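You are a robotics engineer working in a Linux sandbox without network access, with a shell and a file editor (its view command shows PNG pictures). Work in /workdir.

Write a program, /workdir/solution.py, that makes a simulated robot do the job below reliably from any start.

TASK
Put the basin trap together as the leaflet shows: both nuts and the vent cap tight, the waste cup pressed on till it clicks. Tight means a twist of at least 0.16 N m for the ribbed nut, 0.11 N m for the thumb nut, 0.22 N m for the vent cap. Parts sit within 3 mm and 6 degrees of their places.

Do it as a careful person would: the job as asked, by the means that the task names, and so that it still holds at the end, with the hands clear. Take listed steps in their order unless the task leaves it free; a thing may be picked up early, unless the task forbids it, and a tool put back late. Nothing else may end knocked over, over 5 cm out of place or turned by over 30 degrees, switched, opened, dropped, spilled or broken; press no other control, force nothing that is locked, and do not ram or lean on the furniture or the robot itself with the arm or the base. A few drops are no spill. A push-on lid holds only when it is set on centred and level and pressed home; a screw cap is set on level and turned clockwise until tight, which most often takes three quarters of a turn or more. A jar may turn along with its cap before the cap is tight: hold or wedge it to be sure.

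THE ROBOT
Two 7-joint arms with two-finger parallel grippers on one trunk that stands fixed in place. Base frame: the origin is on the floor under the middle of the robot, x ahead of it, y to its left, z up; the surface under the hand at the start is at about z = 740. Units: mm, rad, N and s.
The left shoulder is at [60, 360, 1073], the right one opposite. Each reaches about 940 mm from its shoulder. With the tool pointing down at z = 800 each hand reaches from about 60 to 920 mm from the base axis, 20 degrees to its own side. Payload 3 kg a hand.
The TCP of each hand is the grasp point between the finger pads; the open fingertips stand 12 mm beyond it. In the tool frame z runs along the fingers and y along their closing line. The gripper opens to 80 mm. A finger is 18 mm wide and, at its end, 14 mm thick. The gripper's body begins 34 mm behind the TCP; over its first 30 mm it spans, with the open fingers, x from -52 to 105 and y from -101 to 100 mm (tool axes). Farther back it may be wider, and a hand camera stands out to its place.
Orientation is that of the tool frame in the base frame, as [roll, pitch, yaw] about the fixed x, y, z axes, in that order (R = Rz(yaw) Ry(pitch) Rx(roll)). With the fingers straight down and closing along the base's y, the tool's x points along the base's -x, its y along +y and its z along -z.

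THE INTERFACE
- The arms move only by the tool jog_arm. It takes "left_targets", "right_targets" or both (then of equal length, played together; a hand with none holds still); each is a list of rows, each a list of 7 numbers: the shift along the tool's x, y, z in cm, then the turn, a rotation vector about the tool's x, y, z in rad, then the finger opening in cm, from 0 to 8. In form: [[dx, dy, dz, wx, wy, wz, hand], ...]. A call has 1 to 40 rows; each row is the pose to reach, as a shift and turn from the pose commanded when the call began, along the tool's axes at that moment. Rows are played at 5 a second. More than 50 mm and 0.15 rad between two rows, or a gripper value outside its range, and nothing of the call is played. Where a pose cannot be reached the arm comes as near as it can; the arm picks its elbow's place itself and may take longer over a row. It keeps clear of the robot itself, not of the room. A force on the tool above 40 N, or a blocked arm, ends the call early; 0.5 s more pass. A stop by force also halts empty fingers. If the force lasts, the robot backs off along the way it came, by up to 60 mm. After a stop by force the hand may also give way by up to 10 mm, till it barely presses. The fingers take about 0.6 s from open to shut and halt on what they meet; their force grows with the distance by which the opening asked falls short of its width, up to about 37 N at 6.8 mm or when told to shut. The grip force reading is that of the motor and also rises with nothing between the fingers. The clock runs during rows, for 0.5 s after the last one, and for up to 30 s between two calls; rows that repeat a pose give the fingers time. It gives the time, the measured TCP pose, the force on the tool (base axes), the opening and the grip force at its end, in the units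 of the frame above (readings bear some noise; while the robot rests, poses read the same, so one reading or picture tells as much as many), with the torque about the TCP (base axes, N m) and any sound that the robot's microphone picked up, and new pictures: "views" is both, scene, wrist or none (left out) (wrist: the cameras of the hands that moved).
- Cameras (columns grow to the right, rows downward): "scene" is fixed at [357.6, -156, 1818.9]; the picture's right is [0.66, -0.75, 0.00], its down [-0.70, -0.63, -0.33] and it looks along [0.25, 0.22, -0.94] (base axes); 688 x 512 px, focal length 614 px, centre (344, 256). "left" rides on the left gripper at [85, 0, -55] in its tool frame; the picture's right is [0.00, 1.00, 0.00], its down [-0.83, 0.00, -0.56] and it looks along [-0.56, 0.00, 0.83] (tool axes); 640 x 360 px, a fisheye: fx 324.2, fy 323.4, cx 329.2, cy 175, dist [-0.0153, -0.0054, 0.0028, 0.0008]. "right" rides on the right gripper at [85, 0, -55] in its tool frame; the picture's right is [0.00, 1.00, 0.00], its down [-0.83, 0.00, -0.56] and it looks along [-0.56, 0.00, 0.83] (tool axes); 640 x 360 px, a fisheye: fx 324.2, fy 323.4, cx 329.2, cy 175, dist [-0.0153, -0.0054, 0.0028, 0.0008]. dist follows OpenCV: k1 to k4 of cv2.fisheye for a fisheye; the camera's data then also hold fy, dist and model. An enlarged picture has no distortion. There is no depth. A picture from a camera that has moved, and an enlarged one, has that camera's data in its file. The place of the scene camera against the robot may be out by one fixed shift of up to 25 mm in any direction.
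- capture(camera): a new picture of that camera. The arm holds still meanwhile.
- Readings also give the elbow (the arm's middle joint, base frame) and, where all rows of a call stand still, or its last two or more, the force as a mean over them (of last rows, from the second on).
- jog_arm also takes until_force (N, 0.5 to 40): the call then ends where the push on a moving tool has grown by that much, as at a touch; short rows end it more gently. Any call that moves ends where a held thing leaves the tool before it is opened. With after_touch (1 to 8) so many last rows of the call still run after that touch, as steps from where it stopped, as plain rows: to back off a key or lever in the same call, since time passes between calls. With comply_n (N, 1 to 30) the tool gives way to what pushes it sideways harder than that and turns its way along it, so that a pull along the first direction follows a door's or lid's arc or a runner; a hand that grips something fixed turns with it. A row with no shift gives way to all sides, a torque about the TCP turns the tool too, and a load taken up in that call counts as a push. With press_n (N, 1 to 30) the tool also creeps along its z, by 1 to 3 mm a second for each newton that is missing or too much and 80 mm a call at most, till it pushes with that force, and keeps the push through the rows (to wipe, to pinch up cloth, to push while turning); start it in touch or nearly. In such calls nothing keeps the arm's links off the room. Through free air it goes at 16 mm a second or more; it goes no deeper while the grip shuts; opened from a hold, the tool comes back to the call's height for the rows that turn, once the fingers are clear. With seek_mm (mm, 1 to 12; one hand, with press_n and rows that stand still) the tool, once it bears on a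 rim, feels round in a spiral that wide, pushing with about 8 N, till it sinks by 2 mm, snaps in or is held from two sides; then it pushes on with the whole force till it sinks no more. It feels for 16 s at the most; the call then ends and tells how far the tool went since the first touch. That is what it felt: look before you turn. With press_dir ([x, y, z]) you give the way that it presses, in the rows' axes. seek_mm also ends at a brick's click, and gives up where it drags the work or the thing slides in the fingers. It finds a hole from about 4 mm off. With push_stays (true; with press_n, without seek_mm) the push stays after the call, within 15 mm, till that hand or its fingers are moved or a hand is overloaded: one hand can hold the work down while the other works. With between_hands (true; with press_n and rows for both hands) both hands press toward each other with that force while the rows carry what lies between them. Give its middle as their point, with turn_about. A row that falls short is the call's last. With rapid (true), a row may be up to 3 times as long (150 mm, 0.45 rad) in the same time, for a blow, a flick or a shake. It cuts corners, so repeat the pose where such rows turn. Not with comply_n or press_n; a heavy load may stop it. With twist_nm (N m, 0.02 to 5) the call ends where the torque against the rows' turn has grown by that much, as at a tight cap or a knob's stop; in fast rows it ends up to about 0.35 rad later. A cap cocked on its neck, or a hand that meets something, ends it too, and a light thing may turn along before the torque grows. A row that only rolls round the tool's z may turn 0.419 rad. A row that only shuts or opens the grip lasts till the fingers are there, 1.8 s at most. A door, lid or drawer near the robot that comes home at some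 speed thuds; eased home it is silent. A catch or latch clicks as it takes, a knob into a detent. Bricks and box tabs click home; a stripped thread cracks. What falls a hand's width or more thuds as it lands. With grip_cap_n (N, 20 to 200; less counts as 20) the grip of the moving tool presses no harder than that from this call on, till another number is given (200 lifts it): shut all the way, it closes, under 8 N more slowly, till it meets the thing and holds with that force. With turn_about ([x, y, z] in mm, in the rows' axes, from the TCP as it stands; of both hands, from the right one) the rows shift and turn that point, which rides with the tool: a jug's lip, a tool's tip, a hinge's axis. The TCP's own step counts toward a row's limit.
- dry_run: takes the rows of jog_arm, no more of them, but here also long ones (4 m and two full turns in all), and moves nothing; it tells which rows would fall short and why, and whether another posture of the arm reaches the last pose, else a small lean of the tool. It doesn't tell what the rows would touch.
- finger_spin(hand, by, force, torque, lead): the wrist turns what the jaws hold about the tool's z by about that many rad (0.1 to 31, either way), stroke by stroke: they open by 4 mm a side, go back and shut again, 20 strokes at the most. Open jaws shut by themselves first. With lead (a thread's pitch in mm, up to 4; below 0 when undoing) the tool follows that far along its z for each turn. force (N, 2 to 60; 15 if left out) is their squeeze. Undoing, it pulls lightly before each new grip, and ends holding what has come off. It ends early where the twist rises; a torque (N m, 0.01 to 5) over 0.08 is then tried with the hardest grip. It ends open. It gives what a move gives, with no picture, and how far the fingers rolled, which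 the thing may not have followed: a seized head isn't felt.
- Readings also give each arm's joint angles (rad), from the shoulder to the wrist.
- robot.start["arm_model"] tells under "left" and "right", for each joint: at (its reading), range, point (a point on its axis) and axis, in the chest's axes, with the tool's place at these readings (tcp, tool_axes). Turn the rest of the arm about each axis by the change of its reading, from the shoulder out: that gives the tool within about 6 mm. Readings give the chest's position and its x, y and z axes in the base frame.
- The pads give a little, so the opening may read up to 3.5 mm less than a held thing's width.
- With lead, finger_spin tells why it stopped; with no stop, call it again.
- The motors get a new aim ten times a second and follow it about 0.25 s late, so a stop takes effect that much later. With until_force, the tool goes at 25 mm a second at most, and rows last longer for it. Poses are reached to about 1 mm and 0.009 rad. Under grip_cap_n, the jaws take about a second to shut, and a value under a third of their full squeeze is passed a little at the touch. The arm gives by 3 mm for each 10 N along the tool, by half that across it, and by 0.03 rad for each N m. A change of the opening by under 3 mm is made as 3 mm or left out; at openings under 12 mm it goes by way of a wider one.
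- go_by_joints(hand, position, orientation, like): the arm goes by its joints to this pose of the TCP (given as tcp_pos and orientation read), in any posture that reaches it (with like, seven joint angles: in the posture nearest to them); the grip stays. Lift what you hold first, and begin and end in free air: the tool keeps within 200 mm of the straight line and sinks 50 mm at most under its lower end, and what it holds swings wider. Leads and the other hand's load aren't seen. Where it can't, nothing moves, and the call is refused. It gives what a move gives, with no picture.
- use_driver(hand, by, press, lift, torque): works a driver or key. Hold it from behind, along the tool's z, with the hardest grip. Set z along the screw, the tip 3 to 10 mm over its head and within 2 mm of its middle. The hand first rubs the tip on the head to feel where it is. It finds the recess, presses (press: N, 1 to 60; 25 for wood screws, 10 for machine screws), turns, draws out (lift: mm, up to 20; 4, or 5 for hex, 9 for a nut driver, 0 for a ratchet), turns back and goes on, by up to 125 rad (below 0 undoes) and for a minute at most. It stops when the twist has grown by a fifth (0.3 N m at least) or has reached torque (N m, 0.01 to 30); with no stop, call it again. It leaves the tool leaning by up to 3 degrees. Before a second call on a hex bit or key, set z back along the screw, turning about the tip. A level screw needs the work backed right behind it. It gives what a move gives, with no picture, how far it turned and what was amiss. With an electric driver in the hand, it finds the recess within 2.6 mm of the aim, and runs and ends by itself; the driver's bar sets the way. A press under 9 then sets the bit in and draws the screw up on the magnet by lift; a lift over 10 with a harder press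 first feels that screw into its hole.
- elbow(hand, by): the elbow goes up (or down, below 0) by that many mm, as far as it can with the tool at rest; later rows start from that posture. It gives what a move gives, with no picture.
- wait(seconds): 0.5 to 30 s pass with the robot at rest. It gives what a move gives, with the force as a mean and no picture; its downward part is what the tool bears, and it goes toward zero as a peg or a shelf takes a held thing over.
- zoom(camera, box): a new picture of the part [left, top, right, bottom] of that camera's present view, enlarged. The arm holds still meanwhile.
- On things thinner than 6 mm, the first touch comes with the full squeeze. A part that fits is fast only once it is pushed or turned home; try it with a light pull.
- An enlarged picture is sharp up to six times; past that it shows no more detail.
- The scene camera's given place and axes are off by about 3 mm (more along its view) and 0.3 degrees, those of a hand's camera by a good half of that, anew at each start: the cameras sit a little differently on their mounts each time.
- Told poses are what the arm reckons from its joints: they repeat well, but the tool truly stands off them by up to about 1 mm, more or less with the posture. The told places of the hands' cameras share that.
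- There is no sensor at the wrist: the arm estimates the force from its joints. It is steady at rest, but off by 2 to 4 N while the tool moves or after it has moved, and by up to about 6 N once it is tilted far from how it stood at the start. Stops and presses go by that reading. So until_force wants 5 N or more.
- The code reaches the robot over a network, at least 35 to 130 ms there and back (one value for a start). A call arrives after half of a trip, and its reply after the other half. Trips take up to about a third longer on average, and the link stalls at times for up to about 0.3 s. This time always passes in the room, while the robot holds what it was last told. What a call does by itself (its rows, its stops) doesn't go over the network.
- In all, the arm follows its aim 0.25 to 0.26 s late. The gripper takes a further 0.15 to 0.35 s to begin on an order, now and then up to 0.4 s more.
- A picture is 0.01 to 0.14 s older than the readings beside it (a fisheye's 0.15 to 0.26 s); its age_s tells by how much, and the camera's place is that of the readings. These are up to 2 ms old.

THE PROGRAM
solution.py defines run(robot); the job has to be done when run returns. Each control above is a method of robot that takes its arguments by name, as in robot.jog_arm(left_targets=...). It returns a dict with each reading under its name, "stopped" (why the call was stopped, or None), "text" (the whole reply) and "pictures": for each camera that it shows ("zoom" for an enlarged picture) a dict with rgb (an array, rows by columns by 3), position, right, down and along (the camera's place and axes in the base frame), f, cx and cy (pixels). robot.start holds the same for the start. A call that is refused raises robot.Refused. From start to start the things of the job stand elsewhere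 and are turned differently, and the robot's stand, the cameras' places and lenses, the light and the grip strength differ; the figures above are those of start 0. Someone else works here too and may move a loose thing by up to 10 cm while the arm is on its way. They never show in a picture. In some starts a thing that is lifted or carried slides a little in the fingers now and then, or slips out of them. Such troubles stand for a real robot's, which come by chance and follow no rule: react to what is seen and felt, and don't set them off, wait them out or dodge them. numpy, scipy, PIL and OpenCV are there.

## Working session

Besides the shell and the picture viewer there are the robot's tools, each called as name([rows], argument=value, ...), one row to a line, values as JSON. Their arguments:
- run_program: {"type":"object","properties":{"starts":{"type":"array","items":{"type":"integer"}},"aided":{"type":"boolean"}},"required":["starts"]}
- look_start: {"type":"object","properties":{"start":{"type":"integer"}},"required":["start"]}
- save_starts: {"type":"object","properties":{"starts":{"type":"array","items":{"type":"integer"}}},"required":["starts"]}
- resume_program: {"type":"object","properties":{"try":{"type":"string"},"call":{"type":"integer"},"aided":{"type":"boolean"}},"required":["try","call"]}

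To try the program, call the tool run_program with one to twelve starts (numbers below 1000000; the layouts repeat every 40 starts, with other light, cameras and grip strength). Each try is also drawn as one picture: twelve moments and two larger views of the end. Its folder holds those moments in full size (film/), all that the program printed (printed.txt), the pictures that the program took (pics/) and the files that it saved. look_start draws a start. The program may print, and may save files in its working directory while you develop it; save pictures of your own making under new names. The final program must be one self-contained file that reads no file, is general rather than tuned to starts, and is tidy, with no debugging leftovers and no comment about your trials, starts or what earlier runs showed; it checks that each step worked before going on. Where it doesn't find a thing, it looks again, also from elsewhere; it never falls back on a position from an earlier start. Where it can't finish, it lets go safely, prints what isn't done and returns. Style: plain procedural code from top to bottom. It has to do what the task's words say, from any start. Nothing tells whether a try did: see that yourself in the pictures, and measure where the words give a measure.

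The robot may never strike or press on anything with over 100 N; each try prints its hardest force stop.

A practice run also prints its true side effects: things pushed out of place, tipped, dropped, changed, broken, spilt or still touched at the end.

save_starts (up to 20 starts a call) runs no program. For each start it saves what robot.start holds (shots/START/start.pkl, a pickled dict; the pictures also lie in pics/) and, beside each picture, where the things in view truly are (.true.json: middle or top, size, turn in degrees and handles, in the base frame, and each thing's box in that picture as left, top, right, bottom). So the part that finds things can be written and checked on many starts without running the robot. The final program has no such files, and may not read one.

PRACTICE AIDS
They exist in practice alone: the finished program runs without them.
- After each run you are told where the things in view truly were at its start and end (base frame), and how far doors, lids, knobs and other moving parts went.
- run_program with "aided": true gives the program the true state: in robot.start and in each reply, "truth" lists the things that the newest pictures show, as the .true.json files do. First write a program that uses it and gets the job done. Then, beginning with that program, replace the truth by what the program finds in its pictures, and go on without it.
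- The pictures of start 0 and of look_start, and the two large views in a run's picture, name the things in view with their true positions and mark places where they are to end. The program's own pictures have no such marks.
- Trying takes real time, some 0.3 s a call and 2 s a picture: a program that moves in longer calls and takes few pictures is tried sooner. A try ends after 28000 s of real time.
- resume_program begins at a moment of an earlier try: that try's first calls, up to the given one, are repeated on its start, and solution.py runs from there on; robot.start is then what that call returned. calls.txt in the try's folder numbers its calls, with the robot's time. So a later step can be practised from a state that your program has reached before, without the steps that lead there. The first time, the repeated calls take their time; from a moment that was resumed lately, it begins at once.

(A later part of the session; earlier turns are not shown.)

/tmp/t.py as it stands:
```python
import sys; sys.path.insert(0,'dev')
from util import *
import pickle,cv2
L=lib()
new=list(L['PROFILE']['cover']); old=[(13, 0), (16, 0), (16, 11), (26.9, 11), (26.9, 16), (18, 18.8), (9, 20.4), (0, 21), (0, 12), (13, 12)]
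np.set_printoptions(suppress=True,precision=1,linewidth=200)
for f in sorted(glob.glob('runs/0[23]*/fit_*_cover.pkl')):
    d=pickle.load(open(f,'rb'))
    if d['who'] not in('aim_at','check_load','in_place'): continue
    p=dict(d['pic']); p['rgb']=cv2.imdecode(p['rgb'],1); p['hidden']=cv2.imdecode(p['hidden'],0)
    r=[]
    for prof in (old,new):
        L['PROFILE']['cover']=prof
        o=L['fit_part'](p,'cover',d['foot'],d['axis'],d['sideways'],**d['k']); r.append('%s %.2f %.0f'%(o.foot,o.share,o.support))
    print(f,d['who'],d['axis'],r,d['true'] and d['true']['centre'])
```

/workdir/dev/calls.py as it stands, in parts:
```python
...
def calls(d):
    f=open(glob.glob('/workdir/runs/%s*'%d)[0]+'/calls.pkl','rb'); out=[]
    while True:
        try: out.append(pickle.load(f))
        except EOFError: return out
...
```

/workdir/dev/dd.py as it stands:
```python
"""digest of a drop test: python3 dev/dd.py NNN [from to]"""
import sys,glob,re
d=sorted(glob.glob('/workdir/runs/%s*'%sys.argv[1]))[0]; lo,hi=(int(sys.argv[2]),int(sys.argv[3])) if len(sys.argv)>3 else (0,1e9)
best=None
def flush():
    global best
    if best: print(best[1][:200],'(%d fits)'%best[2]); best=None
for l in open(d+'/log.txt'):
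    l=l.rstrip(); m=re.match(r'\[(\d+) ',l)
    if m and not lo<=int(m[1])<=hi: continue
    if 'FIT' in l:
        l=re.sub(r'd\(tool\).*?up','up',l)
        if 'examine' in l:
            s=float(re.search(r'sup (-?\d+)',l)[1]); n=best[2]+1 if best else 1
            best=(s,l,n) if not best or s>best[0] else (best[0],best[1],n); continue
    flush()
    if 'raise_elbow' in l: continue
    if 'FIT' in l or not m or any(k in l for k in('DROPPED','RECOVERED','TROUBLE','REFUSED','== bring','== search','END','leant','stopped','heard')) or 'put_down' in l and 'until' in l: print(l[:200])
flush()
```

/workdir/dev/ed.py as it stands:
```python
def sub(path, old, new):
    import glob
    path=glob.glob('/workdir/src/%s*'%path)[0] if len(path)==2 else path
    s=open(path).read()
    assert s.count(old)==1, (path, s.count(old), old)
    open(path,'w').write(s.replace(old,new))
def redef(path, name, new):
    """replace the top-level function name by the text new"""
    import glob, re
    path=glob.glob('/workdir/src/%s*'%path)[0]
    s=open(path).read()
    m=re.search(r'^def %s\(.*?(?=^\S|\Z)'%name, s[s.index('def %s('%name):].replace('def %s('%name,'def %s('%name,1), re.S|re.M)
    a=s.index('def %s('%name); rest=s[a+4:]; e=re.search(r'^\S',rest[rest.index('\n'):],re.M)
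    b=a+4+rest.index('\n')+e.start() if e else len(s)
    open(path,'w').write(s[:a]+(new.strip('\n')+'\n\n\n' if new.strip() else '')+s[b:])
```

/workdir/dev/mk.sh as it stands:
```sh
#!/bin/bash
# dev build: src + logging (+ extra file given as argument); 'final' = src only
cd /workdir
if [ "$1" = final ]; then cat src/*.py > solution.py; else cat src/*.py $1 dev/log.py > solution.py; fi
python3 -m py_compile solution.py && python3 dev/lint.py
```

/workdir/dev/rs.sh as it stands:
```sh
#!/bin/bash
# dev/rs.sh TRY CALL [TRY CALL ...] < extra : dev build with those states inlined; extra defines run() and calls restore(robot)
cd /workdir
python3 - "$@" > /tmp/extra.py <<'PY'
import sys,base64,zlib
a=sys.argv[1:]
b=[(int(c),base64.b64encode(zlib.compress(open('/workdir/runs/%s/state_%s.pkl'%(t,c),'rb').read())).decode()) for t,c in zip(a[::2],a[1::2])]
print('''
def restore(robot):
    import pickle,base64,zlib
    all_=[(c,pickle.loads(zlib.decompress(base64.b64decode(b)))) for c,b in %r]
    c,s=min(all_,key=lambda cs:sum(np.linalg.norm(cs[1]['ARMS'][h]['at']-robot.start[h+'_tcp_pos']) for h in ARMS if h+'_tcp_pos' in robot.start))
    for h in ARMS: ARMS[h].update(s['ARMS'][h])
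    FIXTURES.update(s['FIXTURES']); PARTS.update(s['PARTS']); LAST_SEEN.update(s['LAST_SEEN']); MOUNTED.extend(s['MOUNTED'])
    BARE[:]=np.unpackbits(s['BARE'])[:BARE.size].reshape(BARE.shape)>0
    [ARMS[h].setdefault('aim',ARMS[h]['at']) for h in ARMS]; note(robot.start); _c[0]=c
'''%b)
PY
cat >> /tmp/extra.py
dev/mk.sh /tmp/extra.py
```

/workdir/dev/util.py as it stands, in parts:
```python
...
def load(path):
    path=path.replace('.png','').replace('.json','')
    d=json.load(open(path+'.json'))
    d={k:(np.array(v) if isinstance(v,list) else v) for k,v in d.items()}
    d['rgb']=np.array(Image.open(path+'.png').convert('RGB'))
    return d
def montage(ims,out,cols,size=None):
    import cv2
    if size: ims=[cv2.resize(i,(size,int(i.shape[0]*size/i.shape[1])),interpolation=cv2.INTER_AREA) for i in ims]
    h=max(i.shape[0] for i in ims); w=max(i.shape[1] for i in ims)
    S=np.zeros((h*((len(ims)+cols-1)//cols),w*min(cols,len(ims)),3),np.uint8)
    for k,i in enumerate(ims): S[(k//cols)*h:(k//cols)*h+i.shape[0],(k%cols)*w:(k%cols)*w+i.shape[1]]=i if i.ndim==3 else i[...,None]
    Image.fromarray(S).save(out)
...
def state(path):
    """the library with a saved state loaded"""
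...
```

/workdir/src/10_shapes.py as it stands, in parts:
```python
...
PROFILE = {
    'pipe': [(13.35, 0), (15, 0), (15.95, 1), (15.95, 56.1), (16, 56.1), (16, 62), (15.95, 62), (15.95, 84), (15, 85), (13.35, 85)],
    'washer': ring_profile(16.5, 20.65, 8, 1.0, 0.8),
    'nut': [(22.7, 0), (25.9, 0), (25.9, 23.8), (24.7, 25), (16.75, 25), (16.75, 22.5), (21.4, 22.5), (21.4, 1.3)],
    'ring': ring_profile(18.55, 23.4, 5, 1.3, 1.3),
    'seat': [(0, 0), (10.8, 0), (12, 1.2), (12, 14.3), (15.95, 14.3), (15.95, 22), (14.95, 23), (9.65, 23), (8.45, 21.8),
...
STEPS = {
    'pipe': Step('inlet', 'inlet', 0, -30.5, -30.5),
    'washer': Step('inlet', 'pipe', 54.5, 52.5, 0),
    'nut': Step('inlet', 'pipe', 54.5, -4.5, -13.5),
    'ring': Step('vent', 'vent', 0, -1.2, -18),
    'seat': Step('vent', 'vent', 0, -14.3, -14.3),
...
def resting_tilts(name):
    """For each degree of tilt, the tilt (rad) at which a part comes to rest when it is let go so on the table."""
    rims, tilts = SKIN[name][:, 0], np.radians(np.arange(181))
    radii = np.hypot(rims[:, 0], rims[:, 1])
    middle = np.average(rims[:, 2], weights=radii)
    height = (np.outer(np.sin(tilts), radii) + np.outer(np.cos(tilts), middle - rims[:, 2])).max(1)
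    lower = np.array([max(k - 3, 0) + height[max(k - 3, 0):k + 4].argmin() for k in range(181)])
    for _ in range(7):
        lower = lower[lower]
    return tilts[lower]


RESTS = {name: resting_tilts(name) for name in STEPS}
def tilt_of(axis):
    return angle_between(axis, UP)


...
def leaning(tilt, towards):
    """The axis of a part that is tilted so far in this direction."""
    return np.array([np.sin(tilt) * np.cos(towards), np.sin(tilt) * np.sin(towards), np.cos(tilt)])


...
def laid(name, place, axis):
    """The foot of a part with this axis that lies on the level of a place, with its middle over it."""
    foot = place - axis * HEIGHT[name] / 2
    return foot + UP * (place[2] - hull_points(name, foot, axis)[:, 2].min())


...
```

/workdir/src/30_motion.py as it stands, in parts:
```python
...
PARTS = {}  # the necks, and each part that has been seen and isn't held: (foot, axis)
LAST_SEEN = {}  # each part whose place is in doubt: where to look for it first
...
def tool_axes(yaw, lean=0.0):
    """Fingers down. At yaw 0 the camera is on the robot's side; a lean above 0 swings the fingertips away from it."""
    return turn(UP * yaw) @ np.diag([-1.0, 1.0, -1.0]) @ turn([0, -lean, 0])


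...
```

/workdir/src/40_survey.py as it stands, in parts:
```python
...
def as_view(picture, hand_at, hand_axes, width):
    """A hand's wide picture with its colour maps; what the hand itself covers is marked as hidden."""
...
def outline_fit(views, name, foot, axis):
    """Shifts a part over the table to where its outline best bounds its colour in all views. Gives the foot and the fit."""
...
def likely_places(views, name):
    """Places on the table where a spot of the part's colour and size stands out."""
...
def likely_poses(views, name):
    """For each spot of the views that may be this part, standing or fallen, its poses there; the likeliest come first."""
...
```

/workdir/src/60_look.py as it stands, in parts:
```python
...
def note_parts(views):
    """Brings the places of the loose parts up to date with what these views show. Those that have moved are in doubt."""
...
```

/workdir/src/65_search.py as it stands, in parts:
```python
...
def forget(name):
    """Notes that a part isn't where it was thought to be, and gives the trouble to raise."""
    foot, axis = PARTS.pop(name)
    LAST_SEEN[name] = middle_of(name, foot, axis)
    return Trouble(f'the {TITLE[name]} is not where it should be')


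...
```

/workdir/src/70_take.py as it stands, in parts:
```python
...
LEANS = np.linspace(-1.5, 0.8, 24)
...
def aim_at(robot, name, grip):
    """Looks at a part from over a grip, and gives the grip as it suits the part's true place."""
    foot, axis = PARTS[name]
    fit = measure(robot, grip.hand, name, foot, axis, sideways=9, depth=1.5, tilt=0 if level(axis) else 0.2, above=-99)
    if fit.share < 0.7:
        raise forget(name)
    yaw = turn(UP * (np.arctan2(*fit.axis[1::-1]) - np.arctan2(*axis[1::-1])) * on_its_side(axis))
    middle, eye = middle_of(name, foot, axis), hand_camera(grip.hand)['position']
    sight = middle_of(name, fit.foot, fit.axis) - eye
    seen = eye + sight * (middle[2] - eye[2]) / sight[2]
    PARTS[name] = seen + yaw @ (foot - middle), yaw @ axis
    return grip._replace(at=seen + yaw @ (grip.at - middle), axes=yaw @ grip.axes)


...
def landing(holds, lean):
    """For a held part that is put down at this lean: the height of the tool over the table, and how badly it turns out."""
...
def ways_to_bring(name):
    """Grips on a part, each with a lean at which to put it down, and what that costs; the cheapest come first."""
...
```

View /workdir/runs/035_start40/fit_001_cover.jpg

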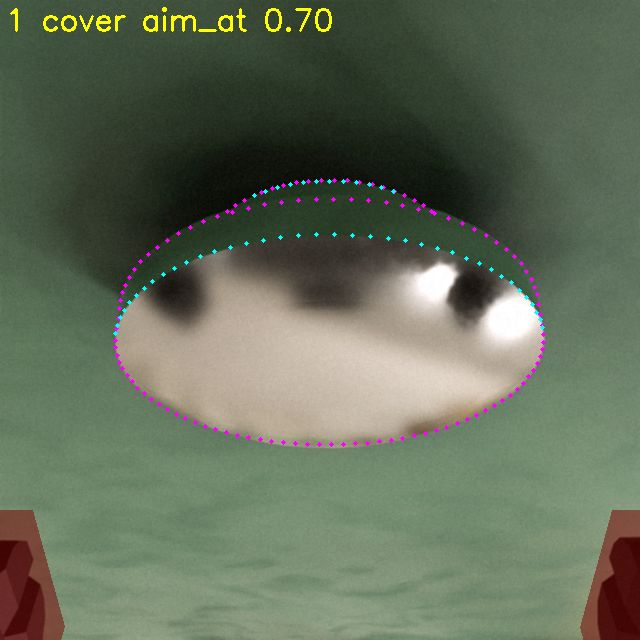

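```bash
cd /workdir; sed -i "s/d\['true'\] and d\['true'\]\['centre'\]/d.get('true') and d['true']['centre']/" /tmp/t.py; python3 /tmp/t.py
```

```text
runs/024_start17/fit_057_cover.pkl check_load [-0. -0.  1.] ['[ 590.5   13.6 1007.6] 1.00 29', '[ 590.5   13.4 1007.4] 0.96 23'] None
runs/024_start17/fit_059_cover.pkl in_place [0. 0. 1.] ['[590.9  14.3 957.5] 1.00 45', '[590.9  14.3 957.3] 0.99 44'] None
runs/029_start43/fit_055_cover.pkl aim_at [0. 0. 1.] ['[ 568.6 -331.8  739.1] 0.96 41', '[ 568.5 -331.9  739. ] 0.95 40'] [568.0, -333.0, 751.0]
runs/029_start43/fit_056_cover.pkl check_load [-0. -0.  1.] ['[ 591.2  -33.5 1008.4] 1.00 29', '[ 591.1  -33.8 1008.3] 0.95 29'] [590.0, -35.0, 1020.0]
runs/029_start43/fit_058_cover.pkl in_place [0. 0. 1.] ['[591.3 -33.7 957.6] 0.97 41', '[591.3 -33.8 957.4] 0.97 41'] [590.0, -35.0, 969.0]
runs/032_start40/fit_057_cover.pkl aim_at [0. 0. 1.] ['[ 553.4 -299.7  739.4] 0.93 37', '[ 553.3 -299.8  739.2] 0.93 37'] [554.0, -300.0, 751.0]
runs/032_start40/fit_058_cover.pkl check_load [-0. -0.  1.] ['[ 688.3  114.8 1008.1] 1.00 29', '[ 688.2  114.5 1008. ] 0.99 30'] [689.0, 114.0, 1020.0]
runs/032_start40/fit_060_cover.pkl in_place [0. 0. 1.] ['[688.4 115.1 958.1] 0.96 40', '[688.4 115.1 957.8] 0.96 40'] [689.0, 115.0, 969.0]
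runs/032_start58/fit_080_cover.pkl aim_at [0. 0. 1.] ['[677.  -13.8 739.4] 0.98 43', '[676.8 -13.7 739.2] 0.98 43'] [676.0, -15.0, 751.0]
runs/034_start40/fit_001_cover.pkl aim_at [0. 0. 1.] ['[ 553.6 -299.6  739.3] 0.72 19', '[ 553.6 -299.7  739.1] 0.70 18'] [554.0, -300.0, 751.0]
runs/035_start40/fit_001_cover.pkl aim_at [0. 0. 1.] ['[ 553.6 -299.5  739.2] 0.72 19', '[ 553.6 -299.6  739. ] 0.71 20'] [554.0, -300.0, 751.0]
```

```bash
cd /workdir; python3 - <<'EOF'
import sys; sys.path.insert(0,'dev')
from ed import *
sub('70','''    if fit.share < 0.7:
        raise forget(name)''','''    if fit.share < 0.62:
        raise forget(name)''')
EOF
(echo "SEED=3; PLAN=[('ring',0,0,(-62,62),60),('washer',0,0,(-20,100),60),('gasket',0,0,(-70,-10),60),('cover',0.4,-1.45,(-90,-330),0),('strainer',0.3,-1.5,(-130,420),0)]"; cat dev/x_drop.py) | dev/rs.sh 032_start40 80
```

```text
unused: []
longest line 5511
```

resume_program(try="032_start40", call=80, aided=true)

```text
start 40: the program ran to its end; ended at 786 s after 259 calls; force stops 0; side effects: none; picture: runs/036_start40/film.png
truly, at the start (base frame, mm): inlet pipe middle [583.0, 31.0, 782.0], turned -175.0 degrees; blue washer middle [606.0, 263.0, 761.0], turned -116.0 degrees; red ring middle [710.0, 480.0, 759.0], turned -116.0 degrees; valve seat middle [567.0, -47.0, 752.0], turned -84.0 degrees; valve float middle [631.0, 144.0, 756.0], turned -103.0 degrees; black gasket middle [640.0, 334.0, 760.0], turned -116.0 degrees; strainer middle [677.0, 411.0, 762.0], turned -116.0 degrees; drain cover middle [554.0, -300.0, 751.0], turned 44.0 degrees; ribbed nut middle [510.0, 86.0, 753.0], turned -22.0 degrees; vent cap middle [493.0, -217.0, 761.0], turned -15.0 degrees; waste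 cup middle [807.0, 482.0, 774.0], turned 58.0 degrees; thumb nut middle [780.0, 20.0, 746.0], turned 127.0 degrees
truly, at the end (base frame, mm): inlet pipe middle [511.0, 198.0, 782.0], turned 150.0 degrees; blue washer middle [721.0, 260.0, 744.0], turned 110.0 degrees; red ring middle [541.0, -131.0, 742.0], turned 1.0 degrees; valve seat middle [567.0, -47.0, 752.0], turned -84.0 degrees; valve float middle [511.0, -10.0, 756.0], turned -85.0 degrees; black gasket middle [658.0, -158.0, 743.0], turned 134.0 degrees; strainer middle [602.0, 453.0, 745.0], turned -41.0 degrees; drain cover middle [598.0, -285.0, 767.0], turned 75.0 degrees; ribbed nut middle [510.0, 86.0, 753.0], turned -22.0 degrees; vent cap middle [493.0, -217.0, 761.0], turned -15.0 degrees; waste cup middle [807.0, 482.0, 774.0], turned 58.0 degrees; thumb nut middle [570.0, 169.0, 746.0], turned -134.0 degrees
Trouble: the drain cover is not to be seen.
Trouble: the drain cover is not to be seen.
Trouble: the drain cover is not to be seen.
Trouble: the strainer slipped out of the fingers.
```

```bash
cd /workdir; python3 dev/dd.py 036 | cut -c1-230 | head -150
```

```text
[82 t213]   FIT 1 aim_at ring [709.36 480.1  756.65] up 0 share 0.97 sup 77 col 0.97  true [710.0, 480.0, 759.0] tilt 0
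[90 t231] DROPPED ring lean 0 0 at [623.02 152.11 800.  ]
[90 t231] == search ring
[99 t248]   FIT 3 examine ring [630.34 132.96 748.3 ] up 22 share 0.99 sup 90 col 0.97  true [630.0, 133.0, 751.0] tilt 22 (2 fits)
[99 t248] == bring ring
[99 t248] == bring pipe
[102 t260]   FIT 4 aim_at pipe [581.9   31.51 739.35] up 0 share 0.98 sup 95 col 0.90  true [583.0, 31.0, 782.0] tilt 0
[109 t274] put_down<bring  l [510.7 199.6 814.3] w 31.8 F [-2.7  1.   0.8] {'until_force': 6} ['TOUCH']
[111 t278] == bring ring
[113 t287]   FIT 5 aim_at ring [630.13 133.55 747.57] up 22 share 0.99 sup 63 col 0.96  true [630.0, 133.0, 751.0] tilt 22
[121 t305] put_down<bring  l [ 520.4 -132.5  753.9] w 6.0 F [-2.2  1.1  0.7] {'until_force': 6} ['TOUCH']
[125 t311]   FIT 6 aim_at ring [ 539.57 -131.05  739.66] up 0 share 0.98 sup 71 col 0.95  true [540.0, -131.0, 742.0] tilt 0
[132 t320]   FIT 7 check_load ring [ 538.15 -129.69  805.  ] up 0 share 0.98 sup 58 col 0.89  true [539.0, -130.0, 808.0] tilt 0
[132 t320] RECOVERED ring held axis [ 0. -0.  1.] truth 0
[134 t326] put_down<clear_away  l [ 561.2 -131.5  753.2] w 5.6 F [-2.4  0.4 -0.1] {'until_force': 6} ['TOUCH']
[139 t336]   FIT 8 aim_at washer [605.54 263.27 756.37] up 0 share 0.97 sup 70 col 0.85  true [606.0, 263.0, 761.0] tilt 0
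[148 t352] DROPPED washer lean 0 0 at [682.83 181.64 820.  ]
[148 t352] == search washer
[157 t370]   FIT 10 examine washer [652.07 203.03 739.46] up 0 share 0.95 sup 81 col 0.96  true [653.0, 203.0, 744.0] tilt 180 (2 fits)
[160 t375]   FIT 11 aim_at washer [652.   202.86 739.71] up 0 share 0.98 sup 78 col 0.96  true [653.0, 203.0, 744.0] tilt 180
[167 t385]   FIT 12 check_load washer [651.78 203.28 804.78] up 0 share 0.99 sup 45 col 0.91  true [652.0, 203.0, 809.0] tilt 180
[167 t385] RECOVERED washer held axis [0. 0. 1.] truth 180
[170 t391] put_down<clear_away  l [734.4 270.1 753.9] w 5.0 F [-1.8  0.1 -1.1] {'until_force': 6} ['TOUCH']
[175 t398]   FIT 13 aim_at gasket [639.4  334.25 756.87] up 0 share 0.99 sup 80 col 0.82  true [640.0, 334.0, 760.0] tilt 0
[183 t414] DROPPED gasket lean 0 0 at [625.04  82.72 810.  ]
[183 t414] == search gasket
[192 t432]   FIT 15 examine gasket [621.22  59.71 747.67] up 16 share 0.93 sup 86 col 0.86  true [621.0, 60.0, 750.0] tilt 15 (2 fits)
[195 t439]   FIT 16 aim_at gasket [621.3   59.71 746.82] up 15 share 0.94 sup 82 col 0.92  true [621.0, 60.0, 750.0] tilt 15
[202 t448]   FIT 17 check_load gasket [619.76  58.92 811.63] up 14 share 0.99 sup 62 col 0.84  true [620.0, 59.0, 815.0] tilt 14
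[202 t448] RECOVERED gasket held axis [-0.24 -0.01  0.97] truth 14
[206 t460] put_down<clear_away  l [ 649.5 -138.7  754.6] w 7.6 F [-1.9  0.7 -0.6] {'until_force': 6} ['TOUCH']
[212 t478]   FIT 18 aim_at cover [ 553.53 -299.74  739.23] up 0 share 0.70 sup 18 col 0.83  true [554.0, -300.0, 751.0] tilt 0
[220 t495] DROPPED cover lean 0.4 -1.45 at [ 606.82 -265.05  791.72]
[220 t495] == search cover
[229 t513]   FIT 19 examine cover [ 627.12 -277.72  759.69] up 174 share 0.95 sup 73 col 0.84  true [627.0, -279.0, 750.0] tilt 174 (4 fits)
[229 t513] == bring cover
[232 t526]   FIT 23 aim_at cover [ 627.96 -277.32  759.53] up 174 share 0.80 sup 34 col 0.68  true [627.0, -279.0, 750.0] tilt 174
[239 t542] put_down<bring  r [ 605.4 -282.1  771.3] w 52.2 F [-1.2  0.4  2.1] {'until_force': 6} ['TOUCH']
[241 t546] == search cover
[253 t572]   FIT 25 examine cover [520.71 267.61 751.  ] up 0 share 0.15 sup -52 col 0.00  true [598.0, -285.0, 767.0] tilt 90 (4 fits)
[272 t616] !! TROUBLE in search the drain cover is not to be seen
[272 t616] == search cover
[281 t641]   FIT 29 examine cover [531.4  281.19 740.81] up 0 share 0.11 sup -56 col 0.01  true [598.0, -285.0, 767.0] tilt 90 (4 fits)
[299 t685] !! TROUBLE in search the drain cover is not to be seen
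[299 t685] == search cover
[308 t709]   FIT 35 examine cover [538.19 287.14 738.81] up 17 share 0.18 sup -52 col 0.01  true [598.0, -285.0, 767.0] tilt 90 (4 fits)
[327 t754] !! TROUBLE in search the drain cover is not to be seen
[327 t754] NOT RECOVERED cover (327, {'name': 'drain cover', 'centre': [598.0, -285.0, 767.0], 'size': [54.0, 54.0, 21.0], 'yaw': 75.0, 'tilt': 90, 'foot_top_z': [730.0, 804.0]})
[330 t768]   FIT 36 aim_at strainer [676.25 410.57 756.69] up 0 share 0.89 sup 59 col 0.71  true [677.0, 410.0, 762.0] tilt 0
[335 t777] travel<drop  l [635.6 442.9 802.5] w 40.4 F [-2.1  0.1  1.8]  ['stopped in row 10 (left hand): the held thing left the tool; the commanded pose is now the measured one']
[335 t777] NOT DROPPED strainer
[339 t786] END mounted 0 real 399 s cpu 64 s
```

```bash
cd /workdir; awk -F'[][ ]' '$2>=229 && $2<=253' runs/036_start40/log.txt | cut -c1-250; python3 - <<'EOF'
import pickle,numpy as np
from scipy.spatial.transform import Rotation as R
f=open('runs/036_start40/calls.pkl','rb')
while True:
    try: c=pickle.load(f)
    except EOFError: break
    if 230<=c[0]<=242:
        r=c[4]; A=R.from_euler('xyz',r['right_orientation']).as_matrix(); print(c[0],c[2],r['right_tcp_pos'],'lean',np.round(-np.arcsin(A[2,0]),2),r['right_width'],r.get('heard'))
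EOF
ls runs/036_start40/ | grep -v pkl | tr '\n' ' '
```

```text
[229 t513]   FIT 19 examine cover [ 627.12 -277.72  759.69] d(tool) [-0.4 -1.8  1.3] tilt [4.2 3.8] up 174 share 0.95 sup 73 col 0.84  true [627.0, -279.0, 750.0] tilt 174
[229 t513]   FIT 20 examine cover [ 624.51 -278.54  732.08] d(tool) [0.7 0.1 7.9] tilt [ 0.2 -0.1] up 0 share 0.65 sup 4 col 0.83  true [627.0, -279.0, 750.0] tilt 174
[229 t513]   FIT 21 examine cover [ 624.41 -278.38  732.25] d(tool) [0.6 0.3 7.8] tilt [-4.  -3.8] up 6 share 0.87 sup 30 col 0.83  true [627.0, -279.0, 750.0] tilt 174
[229 t513]   FIT 22 examine cover [ 624.41 -278.39  732.26] d(tool) [2.4 0.9 7.8] tilt [-4.  -3.8] up 6 share 0.87 sup 30 col 0.83  true [627.0, -279.0, 750.0] tilt 174
[229 t513]   -> (array([ 627.12, -277.72,  761.2 ]), array([-0.1 , -0.02, -0.99]))
[229 t513] == bring cover
[231 t526] raise_elbow<travel elbow r [ 624.4 -278.8  793.2] w 76.0 F [-3.  -1.3 -0.9] {'by': 200} ['right hand out of reach, approached as far as the arm can: row 1']
[232 t526]   FIT 23 aim_at cover [ 627.96 -277.32  759.53] d(tool) [0.  0.2 1.9] tilt [33.  -0.4] up 174 share 0.80 sup 34 col 0.68  true [627.0, -279.0, 750.0] tilt 174
[233 t528] take<bring  r [ 622.2 -279.2  781.5] w 76.0 F [-1.5  0.   0.6]  
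[234 t530] take<bring  r [ 622.3 -279.   756.5] w 76.0 F [-2.7  1.3  0.5] {'until_force': 8} 
[235 t532] take<bring  r [ 622.3 -279.3  756.5] w 52.2 F [-0.4  0.7 -0.5]  
[236 t534] take<bring  r [ 621.9 -279.1  781.5] w 52.2 F [-1.8  0.  -2.9]  
[238 t540] raise_elbow<travel elbow r [ 605.3 -282.2  788.7] w 52.2 F [-3.8  0.   0.5] {'by': 200} ['right hand out of reach, approached as far as the arm can: row 1']
[239 t542] put_down<bring  r [ 605.4 -282.1  771.3] w 52.2 F [-1.2  0.4  2.1] {'until_force': 6} ['TOUCH']
[240 t544] let_go<put_down  r [ 605.4 -282.1  771.3] w 65.2 F [-1.2  0.5  1.9]  
[241 t546] let_go<put_down  r [ 606.  -281.8  826.5] w 65.2 F [-0.3  1.6  0.4]  
[241 t546]   -> True
[241 t546] == search cover
[248 t558]   -> pipe[508, 199, 740]0.67 nut[508, 91, 740]0.72 ring[540, -130, 740]0.90 seat[566, -45, 740]0.87 float[510, -8, 740]0.75 cap[493, -215, 740]0.87 gasket[658, -157, 740]0.67 thumb[568, 168, 740]0.67 cover[668, 391, 757]0.36
[250 t565] raise_elbow<park elbow r [ 351.5 -431.  1123. ] w 80.0 F [-2.8  0.9 -1.2] {'by': 200} ['right hand out of reach, approached as far as the arm can: row 1']
[251 t566] go_by_joints<park go_by_joints r [ 350.9 -429.2 1123.2] w 80.0 F [-0.1 -0.5  1.6]  
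[253 t572]   FIT 24 examine cover [536.32 277.68 760.63] d(tool) [-7.9  8.9  0.3] tilt [11.1 18.5] up 158 share 0.14 sup -111 col 0.01  true [598.0, -285.0, 767.0] tilt 90
[253 t572]   FIT 25 examine cover [520.71 267.61 751.  ] d(tool) [ -4.5  -4.7 -11. ] tilt [0.1 0.1] up 0 share 0.15 sup -52 col 0.00  true [598.0, -285.0, 767.0] tilt 90
[253 t572]   FIT 26 examine cover [518.45 270.45 754.06] d(tool) [ -0.8  -4.9 -14.1] tilt [-11.8   4.5] up 13 share 0.15 sup -63 col 0.01  true [598.0, -285.0, 767.0] tilt 90
[253 t572]   FIT 27 examine cover [534.07 290.37 743.45] d(tool) [ 4.4 13.5 -3.4] tilt [-14.7 -11.1] up 19 share 0.21 sup -55 col 0.01  true [598.0, -285.0, 767.0] tilt 90
230 travel<take [624.5, -279.2, 793.7] lean 0.5 76.0 None
231 raise_elbow<travel [624.4, -278.8, 793.2] lean 0.5 76.0 None
233 take<bring [622.2, -279.2, 781.5] lean 0.5 76.0 None
234 take<bring [622.3, -279.0, 756.5] lean 0.5 76.0 None
235 take<bring [622.3, -279.3, 756.5] lean 0.5 52.2 None
236 take<bring [621.9, -279.1, 781.5] lean 0.49 52.2 None
237 travel<put_down [605.5, -282.2, 788.9] lean -1.0 52.2 None
238 raise_elbow<travel [605.3, -282.2, 788.7] lean -1.0 52.2 None
239 put_down<bring [605.4, -282.1, 771.3] lean -0.99 52.2 None
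240 let_go<put_down [605.4, -282.1, 771.3] lean -0.99 65.2 None
241 let_go<put_down [606.0, -281.8, 826.5] lean -0.99 65.2 None
242 travel<look_at [606.4, -280.9, 883.8] lean -0.99 65.2 None
calls.txt film film.png fit_001_ring.jpg fit_002_ring.jpg fit_003_ring.jpg fit_004_pipe.jpg fit_005_ring.jpg fit_006_ring.jpg fit_007_ring.jpg fit_008_washer.jpg fit_009_washer.jpg fit_010_washer.jpg fit_011_washer.jpg fit_012_washer.jpg fit_013_gasket.jpg fit_014_gasket.jpg fit_015_gasket.jpg fit_016_gasket.jpg fit_017_gasket.jpg fit_018_cover.jpg fit_019_cover.jpg fit_020_cover.jpg fit_021_cover.jpg fit_022_cover.jpg fit_023_cover.jpg fit_024_cover.jpg fit_025_cover.jpg fit_026_cover.jpg fit_027_cover.jpg fit_028_cover.jpg fit_029_cover.jpg fit_030_cover.jpg fit_031_cover.jpg fit_032_cover.jpg fit_033_cover.jpg fit_034_cover.jpg fit_035_cover.jpg fit_036_strainer.jpg log.txt pics printed.txt solution.py view_001.jpg view_002.jpg view_003.jpg view_004.jpg view_005.jpg view_006.jpg view_007.jpg view_008.jpg view_009.jpg view_010.jpg view_011.jpg view_012.jpg view_013.jpg view_014.jpg view_015.jpg view_016.jpg view_017.jpg view_018.jpg view_019.jpg view_020.jpg view_021.jpg view_022.jpg view_023.jpg view_024.jpg view_025.jpg view_026.jpg view_027.jpg view_028.jpg view_029.jpg view_030.jpg view_031.jpg view_032.jpg view_033.jpg view_034.jpg view_035.jpg view_036.jpg view_037.jpg view_038.jpg view_039.jpg view_040.jpg view_041.jpg view_042.jpg view_043.jpg view_044.jpg view_045.jpg 
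```

```bash
cd /workdir; cat > /tmp/t.py <<'EOF'
import sys; sys.path.insert(0,'dev')
from util import *
L=state('036_start40/state_229.pkl'); globals().update(L)
for n in STEPS:
    r=np.degrees(RESTS[n]).round().astype(int); print(n,[(int(k),int(r[k])) for k in range(181) if k==0 or r[k]!=r[k-1]])
w=ways_to_bring('cover')
for c,g,h,l in w[:8]: print(round(c,1),g.hand,round(-np.arcsin(g.axes[2,0]),2),round(l,2),np.round(landing(h,l),1),round(np.degrees(tilt_of(tool_axes(0,l)@h['axis']))))
c,g,h,l=w[0]
for l in LEANS[:8]: print(round(l,2),np.round(landing(h,l),1),round(np.degrees(tilt_of(tool_axes(0,l)@h['axis']))))
EOF
python3 /tmp/t.py
```

```text
pipe [(0, 0), (20, 90), (161, 180)]
washer [(0, 0), (82, 90), (99, 180)]
nut [(0, 0), (63, 90), (112, 180)]
ring [(0, 0), (88, 90), (93, 180)]
seat [(0, 0), (42, 45), (47, 73), (122, 180)]
float [(0, 0), (27, 90), (95, 96), (165, 180)]
cap [(0, 0), (45, 90), (127, 180)]
cup [(0, 0), (38, 78), (115, 133), (178, 180)]
gasket [(0, 0), (85, 90), (96, 180)]
strainer [(0, 0), (86, 180)]
thumb [(0, 0), (68, 90), (113, 180)]
cover [(0, 0), (100, 177)]
7.6 right 0.5 -1.0 [28.7 19.4] 88
7.7 right 0.5 -1.0 [28.7 19.4] 88
7.8 right 0.5 -1.0 [28.7 19.4] 88
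8.0 right 0.5 -1.0 [28.7 19.6] 89
8.2 right 0.5 -1.0 [28.7 19.6] 89
8.4 right 0.5 -1.0 [28.7 19.8] 90
8.5 right 0.5 -1.0 [28.7 19.8] 90
8.9 right 0.5 -1.0 [28.8 20.1] 91
-1.5 [54.4 63.4] 60
-1.4 [48.9 53.2] 65
-1.3 [43.  42.9] 71
-1.2 [36.7 32.5] 77
-1.1 [30.1 22. ] 83
-1.0 [28.7 19.4] 88
-0.9 [ 29.6 113.3] 94
-0.8 [ 30.4 109.6] 100
```

```bash
cd /workdir; python3 - <<'EOF'
import sys; sys.path.insert(0,'dev')
from util import *
ims=[np.array(Image.open('runs/036_start40/view_%03d.jpg'%k)) for k in (13,14,15,16)]
montage(ims,'/tmp/m.png',2)
EOF
```

```text
(no output)
```

View /tmp/m.png

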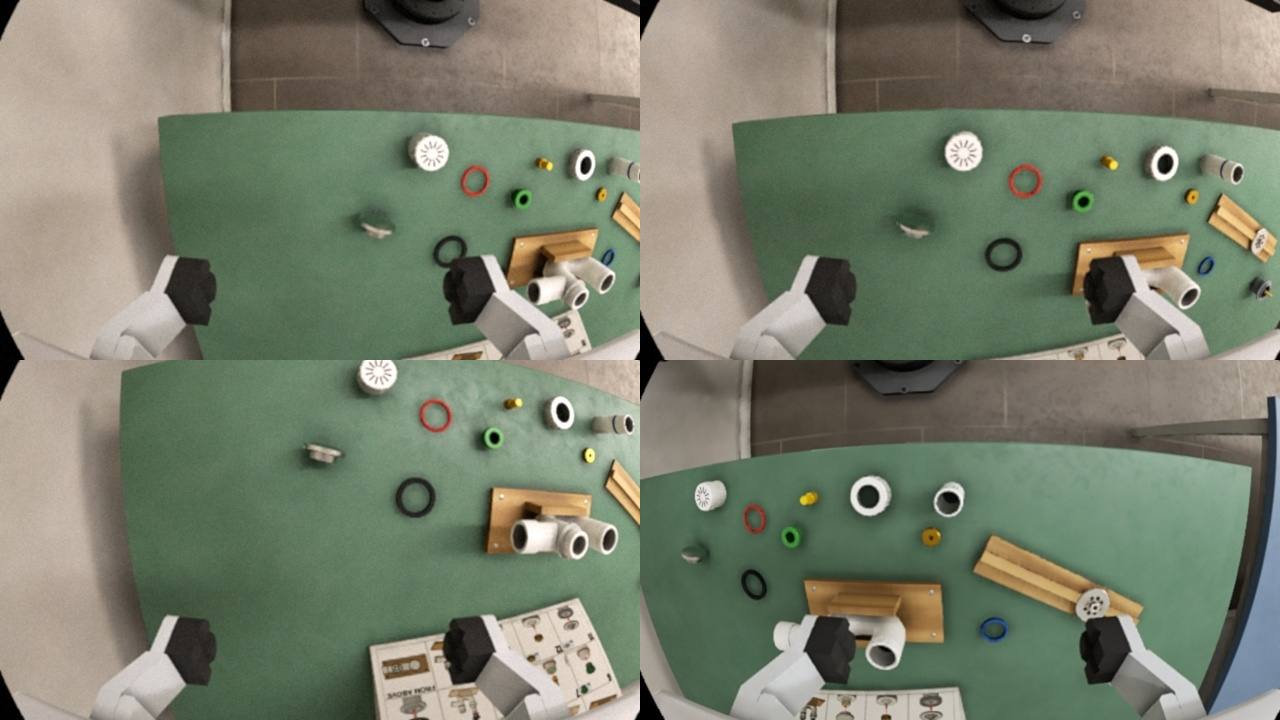

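```bash
cd /workdir; python3 - <<'EOF'
import sys; sys.path.insert(0,'dev')
from ed import *
sub('10','''    middle = np.average(rims[:, 2], weights=radii)
''','''    moments = cv2.moments(np.float32(PROFILE[name]))
    middle = moments['m11'] / moments['m10']
''')
EOF
cat > /tmp/t.py <<'EOF'
import sys; sys.path.insert(0,'dev')
from util import *
import pickle,cv2
L=state('036_start40/state_229.pkl'); globals().update(L)
for n in STEPS:
    r=np.degrees(RESTS[n]).round().astype(int); print(n,[(int(k),int(r[k])) for k in range(181) if k==0 or r[k]!=r[k-1]])
w=ways_to_bring('cover')
for c,g,h,l in w[:3]: print(round(c,1),g.hand,round(-np.arcsin(g.axes[2,0]),2),round(l,2),np.round(landing(h,l),1),round(np.degrees(tilt_of(tool_axes(0,l)@h['axis']))))
def V(k):
    p,at,axes,w=pickle.load(open('runs/036_start40/view_%03d.pkl'%k,'rb')); p['rgb']=cv2.imdecode(p['rgb'],1); return as_view(p,at,axes,w)
views=[V(k) for k in (13,14,15)]
PARTS.pop('cover'); LAST_SEEN['cover']=np.array([600,-280,760.])
note_parts(views); PARTS.pop('cover',None)
print(likely_places(views,'cover'))
for poses in likely_poses(views,'cover'): print([(p[0].round().tolist(),p[1].round(1).tolist(),round(p[2],2)) for p in poses[:3]])
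for t in range(0,360,30):
    ax=leaning(np.pi/2,np.radians(t)); print(t,outline_fit(views,'cover',laid('cover',np.array([598,-285,740.]),ax),ax))
EOF
python3 /tmp/t.py
```

```text
pipe [(0, 0), (20, 90), (161, 180)]
washer [(0, 0), (82, 90), (99, 180)]
nut [(0, 0), (63, 90), (112, 180)]
ring [(0, 0), (88, 90), (93, 180)]
seat [(0, 0), (40, 73), (120, 180)]
float [(0, 0), (27, 90), (165, 180)]
cap [(0, 0), (46, 90), (127, 180)]
cup [(0, 0), (40, 78), (117, 133), (178, 180)]
gasket [(0, 0), (85, 90), (96, 180)]
strainer [(0, 0), (86, 180)]
thumb [(0, 0), (68, 90), (113, 180)]
cover [(0, 0), (87, 90), (97, 177)]
20.7 right 0.5 -1.2 [36.7 32.5] 77
20.8 right 0.5 -1.2 [36.7 32.5] 77
20.8 right 0.5 -1.2 [36.7 32.5] 77
[array([ 492., -217.,  740.]), array([507.,  89., 740.]), array([675., 404., 757.]), array([522., 266., 740.]), array([507., 194., 740.]), array([ 414., -496.,  740.]), array([ 600., -286.,  740.]), array([ 654., -163.,  740.]), array([ 414., -394.,  740.]), array([795., 470., 740.]), array([ 411., -118.,  740.]), array([ 414., -304.,  740.]), array([ 483., -616.,  740.]), array([411., -88., 740.])]
[([525.0, 241.0, 767.0], [-0.5, 0.9, 0.0], 0.34), ([514.0, 265.0, 767.0], [0.5, -0.9, 0.0], 0.34), ([524.0, 279.0, 761.0], [0.1, 0.0, -1.0], 0.32)]
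[([606.0, -291.0, 767.0], [-0.9, 0.5, 0.0], 0.33), ([590.0, -279.0, 767.0], [0.9, -0.5, 0.0], 0.33), ([610.0, -284.0, 767.0], [-1.0, 0.0, 0.0], 0.32)]
[([420.0, -488.0, 767.0], [1.0, 0.0, 0.0], 0.26), ([438.0, -492.0, 767.0], [-1.0, 0.0, 0.0], 0.22), ([437.0, -484.0, 767.0], [-0.9, -0.5, 0.0], 0.2)]
0 (array([ 588.5 , -285.  ,  766.57]), 0.31448139329571406)
30 (array([ 592.91, -289.25,  766.86]), 0.2749020510615655)
60 (array([ 593.75, -289.09,  766.86]), 0.20611247167016336)
90 (array([ 601.  , -295.5 ,  766.57]), 0.19413738840529665)
120 (array([ 602.25, -297.09,  766.86]), 0.27995132231644343)
150 (array([ 606.09, -291.25,  766.86]), 0.32781790548746237)
180 (array([ 608.5 , -282.  ,  766.57]), 0.3257118200912554)
210 (array([ 610.09, -276.75,  766.86]), 0.2764114826883401)
240 (array([ 608.25, -272.91,  766.86]), 0.20463335346457664)
270 (array([ 601.  , -276.5 ,  766.57]), 0.19539665581164822)
300 (array([ 595.75, -277.91,  766.86]), 0.27693486272458917)
330 (array([ 589.91, -278.75,  766.86]), 0.32994987702402334)
```

```bash
cd /workdir; dev/mk.sh
```

```text
unused: []
longest line 138
```

run_program(starts=[47,50], aided=true)

```text
start 47: the program ran to its end; ended at 999 s after 334 calls; force stops 0; side effects: none; picture: runs/037_start47/film.png
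truly, at the start (base frame, mm): inlet pipe middle [584.0, 250.0, 782.0], turned -10.0 degrees; blue washer middle [555.0, -51.0, 761.0], turned -102.0 degrees; red ring middle [604.0, 184.0, 759.0], turned -102.0 degrees; valve seat middle [530.0, -398.0, 752.0], turned 51.0 degrees; valve float middle [466.0, -539.0, 756.0], turned 21.0 degrees; black gasket middle [571.0, 25.0, 760.0], turned -102.0 degrees; strainer middle [588.0, 109.0, 762.0], turned -102.0 degrees; drain cover middle [408.0, -382.0, 751.0], turned 51.0 degrees; ribbed nut middle [431.0, 13.0, 753.0], turned -4.0 degrees; vent cap middle [643.0, -345.0, 761.0], turned -32.0 degrees; waste cup middle [383.0, 123.0, 774.0], turned 1.0 degrees; thumb nut middle [362.0, -231.0, 746.0], turned -85.0 degrees; ribbed board middle [579.0, 65.0, 748.0], turned -102.0 degrees
truly, at the end (base frame, mm): inlet pipe middle [541.0, -185.0, 877.0], turned -67.0 degrees; blue washer middle [540.0, -185.0, 869.0], turned -111.0 degrees; red ring middle [541.0, -275.0, 870.0], turned -165.0 degrees; valve float middle [540.0, -275.0, 891.0], turned 55.0 degrees; black gasket middle [541.0, -185.0, 943.0], turned -119.0 degrees; strainer middle [541.0, -185.0, 951.0], turned -126.0 degrees; drain cover middle [541.0, -186.0, 969.0], turned 76.0 degrees; ribbed nut middle [540.0, -185.0, 864.0], turned -9.0 degrees; vent cap middle [540.0, -275.0, 894.0], turned -115.0 degrees; waste cup middle [541.0, -185.0, 934.0], turned -11.0 degrees; thumb nut middle [541.0, -185.0, 963.0], turned -92.0 degrees
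The trap is put together.

start 50: the program ran to its end; ended at 1235 s after 489 calls; force stops 0; side effects: none; picture: runs/037_start50/film.png
truly, at the start (base frame, mm): inlet pipe middle [359.0, -2.0, 782.0], turned 177.0 degrees; blue washer middle [719.0, 105.0, 761.0], turned -72.0 degrees; red ring middle [647.0, 334.0, 759.0], turned -72.0 degrees; valve seat middle [360.0, -114.0, 752.0], turned -13.0 degrees; valve float middle [484.0, -260.0, 756.0], turned -81.0 degrees; black gasket middle [696.0, 180.0, 760.0], turned -72.0 degrees; strainer middle [670.0, 261.0, 762.0], turned -72.0 degrees; drain cover middle [556.0, -442.0, 751.0], turned -78.0 degrees; ribbed nut middle [501.0, 116.0, 753.0], turned 141.0 degrees; vent cap middle [548.0, -230.0, 761.0], turned 136.0 degrees; waste cup middle [553.0, 372.0, 774.0], turned -177.0 degrees; thumb nut middle [416.0, -85.0, 746.0], turned 78.0 degrees; leaflet middle [778.0, -165.0, 873.0], turned -94.0 degrees; ribbed board middle [684.0, 218.0, 748.0], turned -72.0 degrees
truly, at the end (base frame, mm): inlet pipe middle [490.0, -35.0, 877.0], turned 18.0 degrees; red ring middle [489.0, -125.0, 870.0], turned -120.0 degrees; black gasket middle [491.0, -35.0, 943.0], turned -102.0 degrees; strainer middle [490.0, -35.0, 952.0], turned -105.0 degrees; drain cover middle [556.0, -442.0, 751.0], turned -78.0 degrees; ribbed nut middle [490.0, -35.0, 864.0], turned 127.0 degrees; vent cap middle [490.0, -125.0, 893.0], turned -155.0 degrees; waste cup middle [490.0, -35.0, 934.0], turned 138.0 degrees; thumb nut middle [162.0, -11.0, 58.0], turned -58.0 degrees
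Trouble: the thumb nut slipped out of the fingers.
Trouble: the thumb nut is not to be seen.
Trouble: the thumb nut is not to be seen.
Trouble: the thumb nut is not to be seen.
Trouble: the thumb nut is not to be seen.
Trouble: the thumb nut is not to be seen.
Trouble: the thumb nut is not to be seen.
Trouble: the thumb nut is not to be seen.
Not mounted: thumb nut, drain cover
```

```bash
cd /workdir; grep -n "TROUBLE\|left the tool\|END\|== bring\|== search\|REFUSED\|stopped" runs/037_start47/log.txt | cut -c1-220; echo; grep -n "TROUBLE\|left the tool\|END\|== bring\|== search\|REFUSED" runs/037_start50/log.txt | cut -c1-220 | head -20; grep -n -A22 "== mount thumb" runs/037_start50/log.txt | head -40 | cut -c1-240
```

```text
22:[53 t134] == bring seat
82:[125 t358] spin<screw_tight finger_spin l [ 540.  -184.9  885.8] w 65.5 F [ 1.4  0.4 -2.2] {'by': 20, 'torque': 0.3} ['fingers rolled: 15.603', 'strokes: 8', 'stopped: the twist at the wrist rose to the torque asked f
158:[210 t596] spin<screw_tight finger_spin r [ 540.1 -274.7  910.6] w 67.6 F [-2.3 -1.2 -0.5] {'by': 20, 'torque': 0.36, 'lead': 3} ['fingers rolled: 15.952', 'strokes: 8', 'stopped: the twist at the wrist rose to the t
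237:[305 t942] spin<screw_tight finger_spin r [ 541.9 -184.8  968.7] w 37.7 F [-1.  -0.6  0. ] {'by': 20, 'torque': 0.2, 'lead': 1} ['fingers rolled: 3.648', 'strokes: 4', 'stopped: the twist at the wrist rose to the tor
266:[334 t999] END mounted 12 real 1037 s cpu 53 s

20:[53 t129] == bring float
214:[289 t750] travel<set_on  r [436.4 -71.1 979.1] w 0.0 F [ 0.8 -0.9  2.3]  ['heard: thud', 'stopped in row 4 (right hand): the held thing left the tool; the commanded pose is now the measured one']
215:[289 t750] !! TROUBLE in mount the thumb nut slipped out of the fingers
217:[289 t750] == search thumb
222:[318 t819] !! TROUBLE in search the thumb nut is not to be seen
223:[318 t819] !! TROUBLE in mount the thumb nut is not to be seen
225:[318 t819] == search thumb
228:[345 t886] !! TROUBLE in search the thumb nut is not to be seen
229:[345 t886] !! TROUBLE in mount the thumb nut is not to be seen
231:[345 t886] == search thumb
235:[373 t956] !! TROUBLE in search the thumb nut is not to be seen
236:[373 t956] !! TROUBLE in mount the thumb nut is not to be seen
238:[373 t956] == search thumb
243:[403 t1025] !! TROUBLE in search the thumb nut is not to be seen
244:[403 t1025] !! TROUBLE in mount the thumb nut is not to be seen
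246:[403 t1025] == search thumb
249:[430 t1092] !! TROUBLE in search the thumb nut is not to be seen
250:[430 t1092] !! TROUBLE in mount the thumb nut is not to be seen
252:[430 t1092] == search thumb
256:[459 t1161] !! TROUBLE in search the thumb nut is not to be seen
208:[279 t726] == mount thumb
209-[283 t741]   FIT 51 aim_at thumb [414.85 -84.01 739.6 ] d(tool) [ 4.2 -0.4  0.4] tilt [ 0.1 -0.1] up 0 share 1.00 sup 45 col 0.90  true [416.0, -85.0, 746.0] tilt 0
210-[284 t743] take<fetch  r [414.8 -84.9 771.7] w 38.3 F [0.5 1.8 3.1]  
211-[285 t744] take<fetch  r [415.  -84.9 755.3] w 38.3 F [1.6 2.  2.2] {'until_force': 8} 
212-[286 t746] take<fetch  r [414.5 -84.8 754.9] w 23.5 F [1.5 0.8 2.7]  
213-[287 t747] take<fetch  r [414.1 -85.2 779.2] w 23.5 F [ 1.  -1.9  0. ]  
214-[289 t750] travel<set_on  r [436.4 -71.1 979.1] w 0.0 F [ 0.8 -0.9  2.3]  ['heard: thud', 'stopped in row 4 (right hand): the held thing left the tool; the commanded pose is now the measured one']
215-[289 t750] !! TROUBLE in mount the thumb nut slipped out of the fingers
216:[289 t750] == mount thumb
217-[289 t750] == search thumb
218-[290 t751] park<travel  r [436.3 -71.3 988.2] w 0.0 F [-0.6  1.4  2.2]  ['heard: thud']
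219-[296 t772] raise_elbow<travel elbow r [ 339.3 -141.3 1098.8] w 79.7 F [0.2 1.  0.1] {'by': 200} ['right hand out of reach, approached as far as the arm can: row 1']
220-[299 t775]   -> cover[557, -440, 740]0.87
221-[318 t819]   -> cover[557, -440, 740]0.95
222-[318 t819] !! TROUBLE in search the thumb nut is not to be seen
223-[318 t819] !! TROUBLE in mount the thumb nut is not to be seen
224:[318 t819] == mount thumb
225-[318 t819] == search thumb
226-[326 t843]   -> cover[558, -440, 740]0.86
227-[345 t886]   -> cover[558, -440, 740]0.95
228-[345 t886] !! TROUBLE in search the thumb nut is not to be seen
229-[345 t886] !! TROUBLE in mount the thumb nut is not to be seen
230:[345 t886] == mount thumb
231-[345 t886] == search thumb
232-[353 t910]   -> cover[557, -440, 740]0.86
233-[356 t922] raise_elbow<travel elbow l [ 341.4   70.6 1101.3] w 79.9 F [ 0.6 -1.4  1. ] {'by': 200} ['left hand out of reach, approached as far as the arm can: row 1']
234-[373 t956]   -> cover[558, -440, 740]0.95
235-[373 t956] !! TROUBLE in search the thumb nut is not to be seen
236-[373 t956] !! TROUBLE in mount the thumb nut is not to be seen
237:[373 t956] == mount thumb
238-[373 t956] == search thumb
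239-[382 t979]   -> cover[558, -440, 740]0.86
240-[385 t990] raise_elbow<travel elbow l [ 339.5   70.9 1101.3] w 79.9 F [ 0.7 -2.3 -0.5] {'by': 200} ['left hand out of reach, approached as far as the arm can: row 1']
241-[398 t1016] raise_elbow<travel elbow r [ 339.5 -230.7 1099.7] w 79.7 F [1.1 0.6 4.7] {'by': 200} ['right hand out of reach, approached as far as the arm can: row 1']
242-[403 t1025]   -> cover[558, -440, 740]0.94
243-[403 t1025] !! TROUBLE in search the thumb nut is not to be seen
244-[403 t1025] !! TROUBLE in mount the thumb nut is not to be seen
245:[403 t1025] == mount thumb
246-[403 t1025] == search thumb
247-[411 t1048]   -> cover[557, -440, 740]0.86
```

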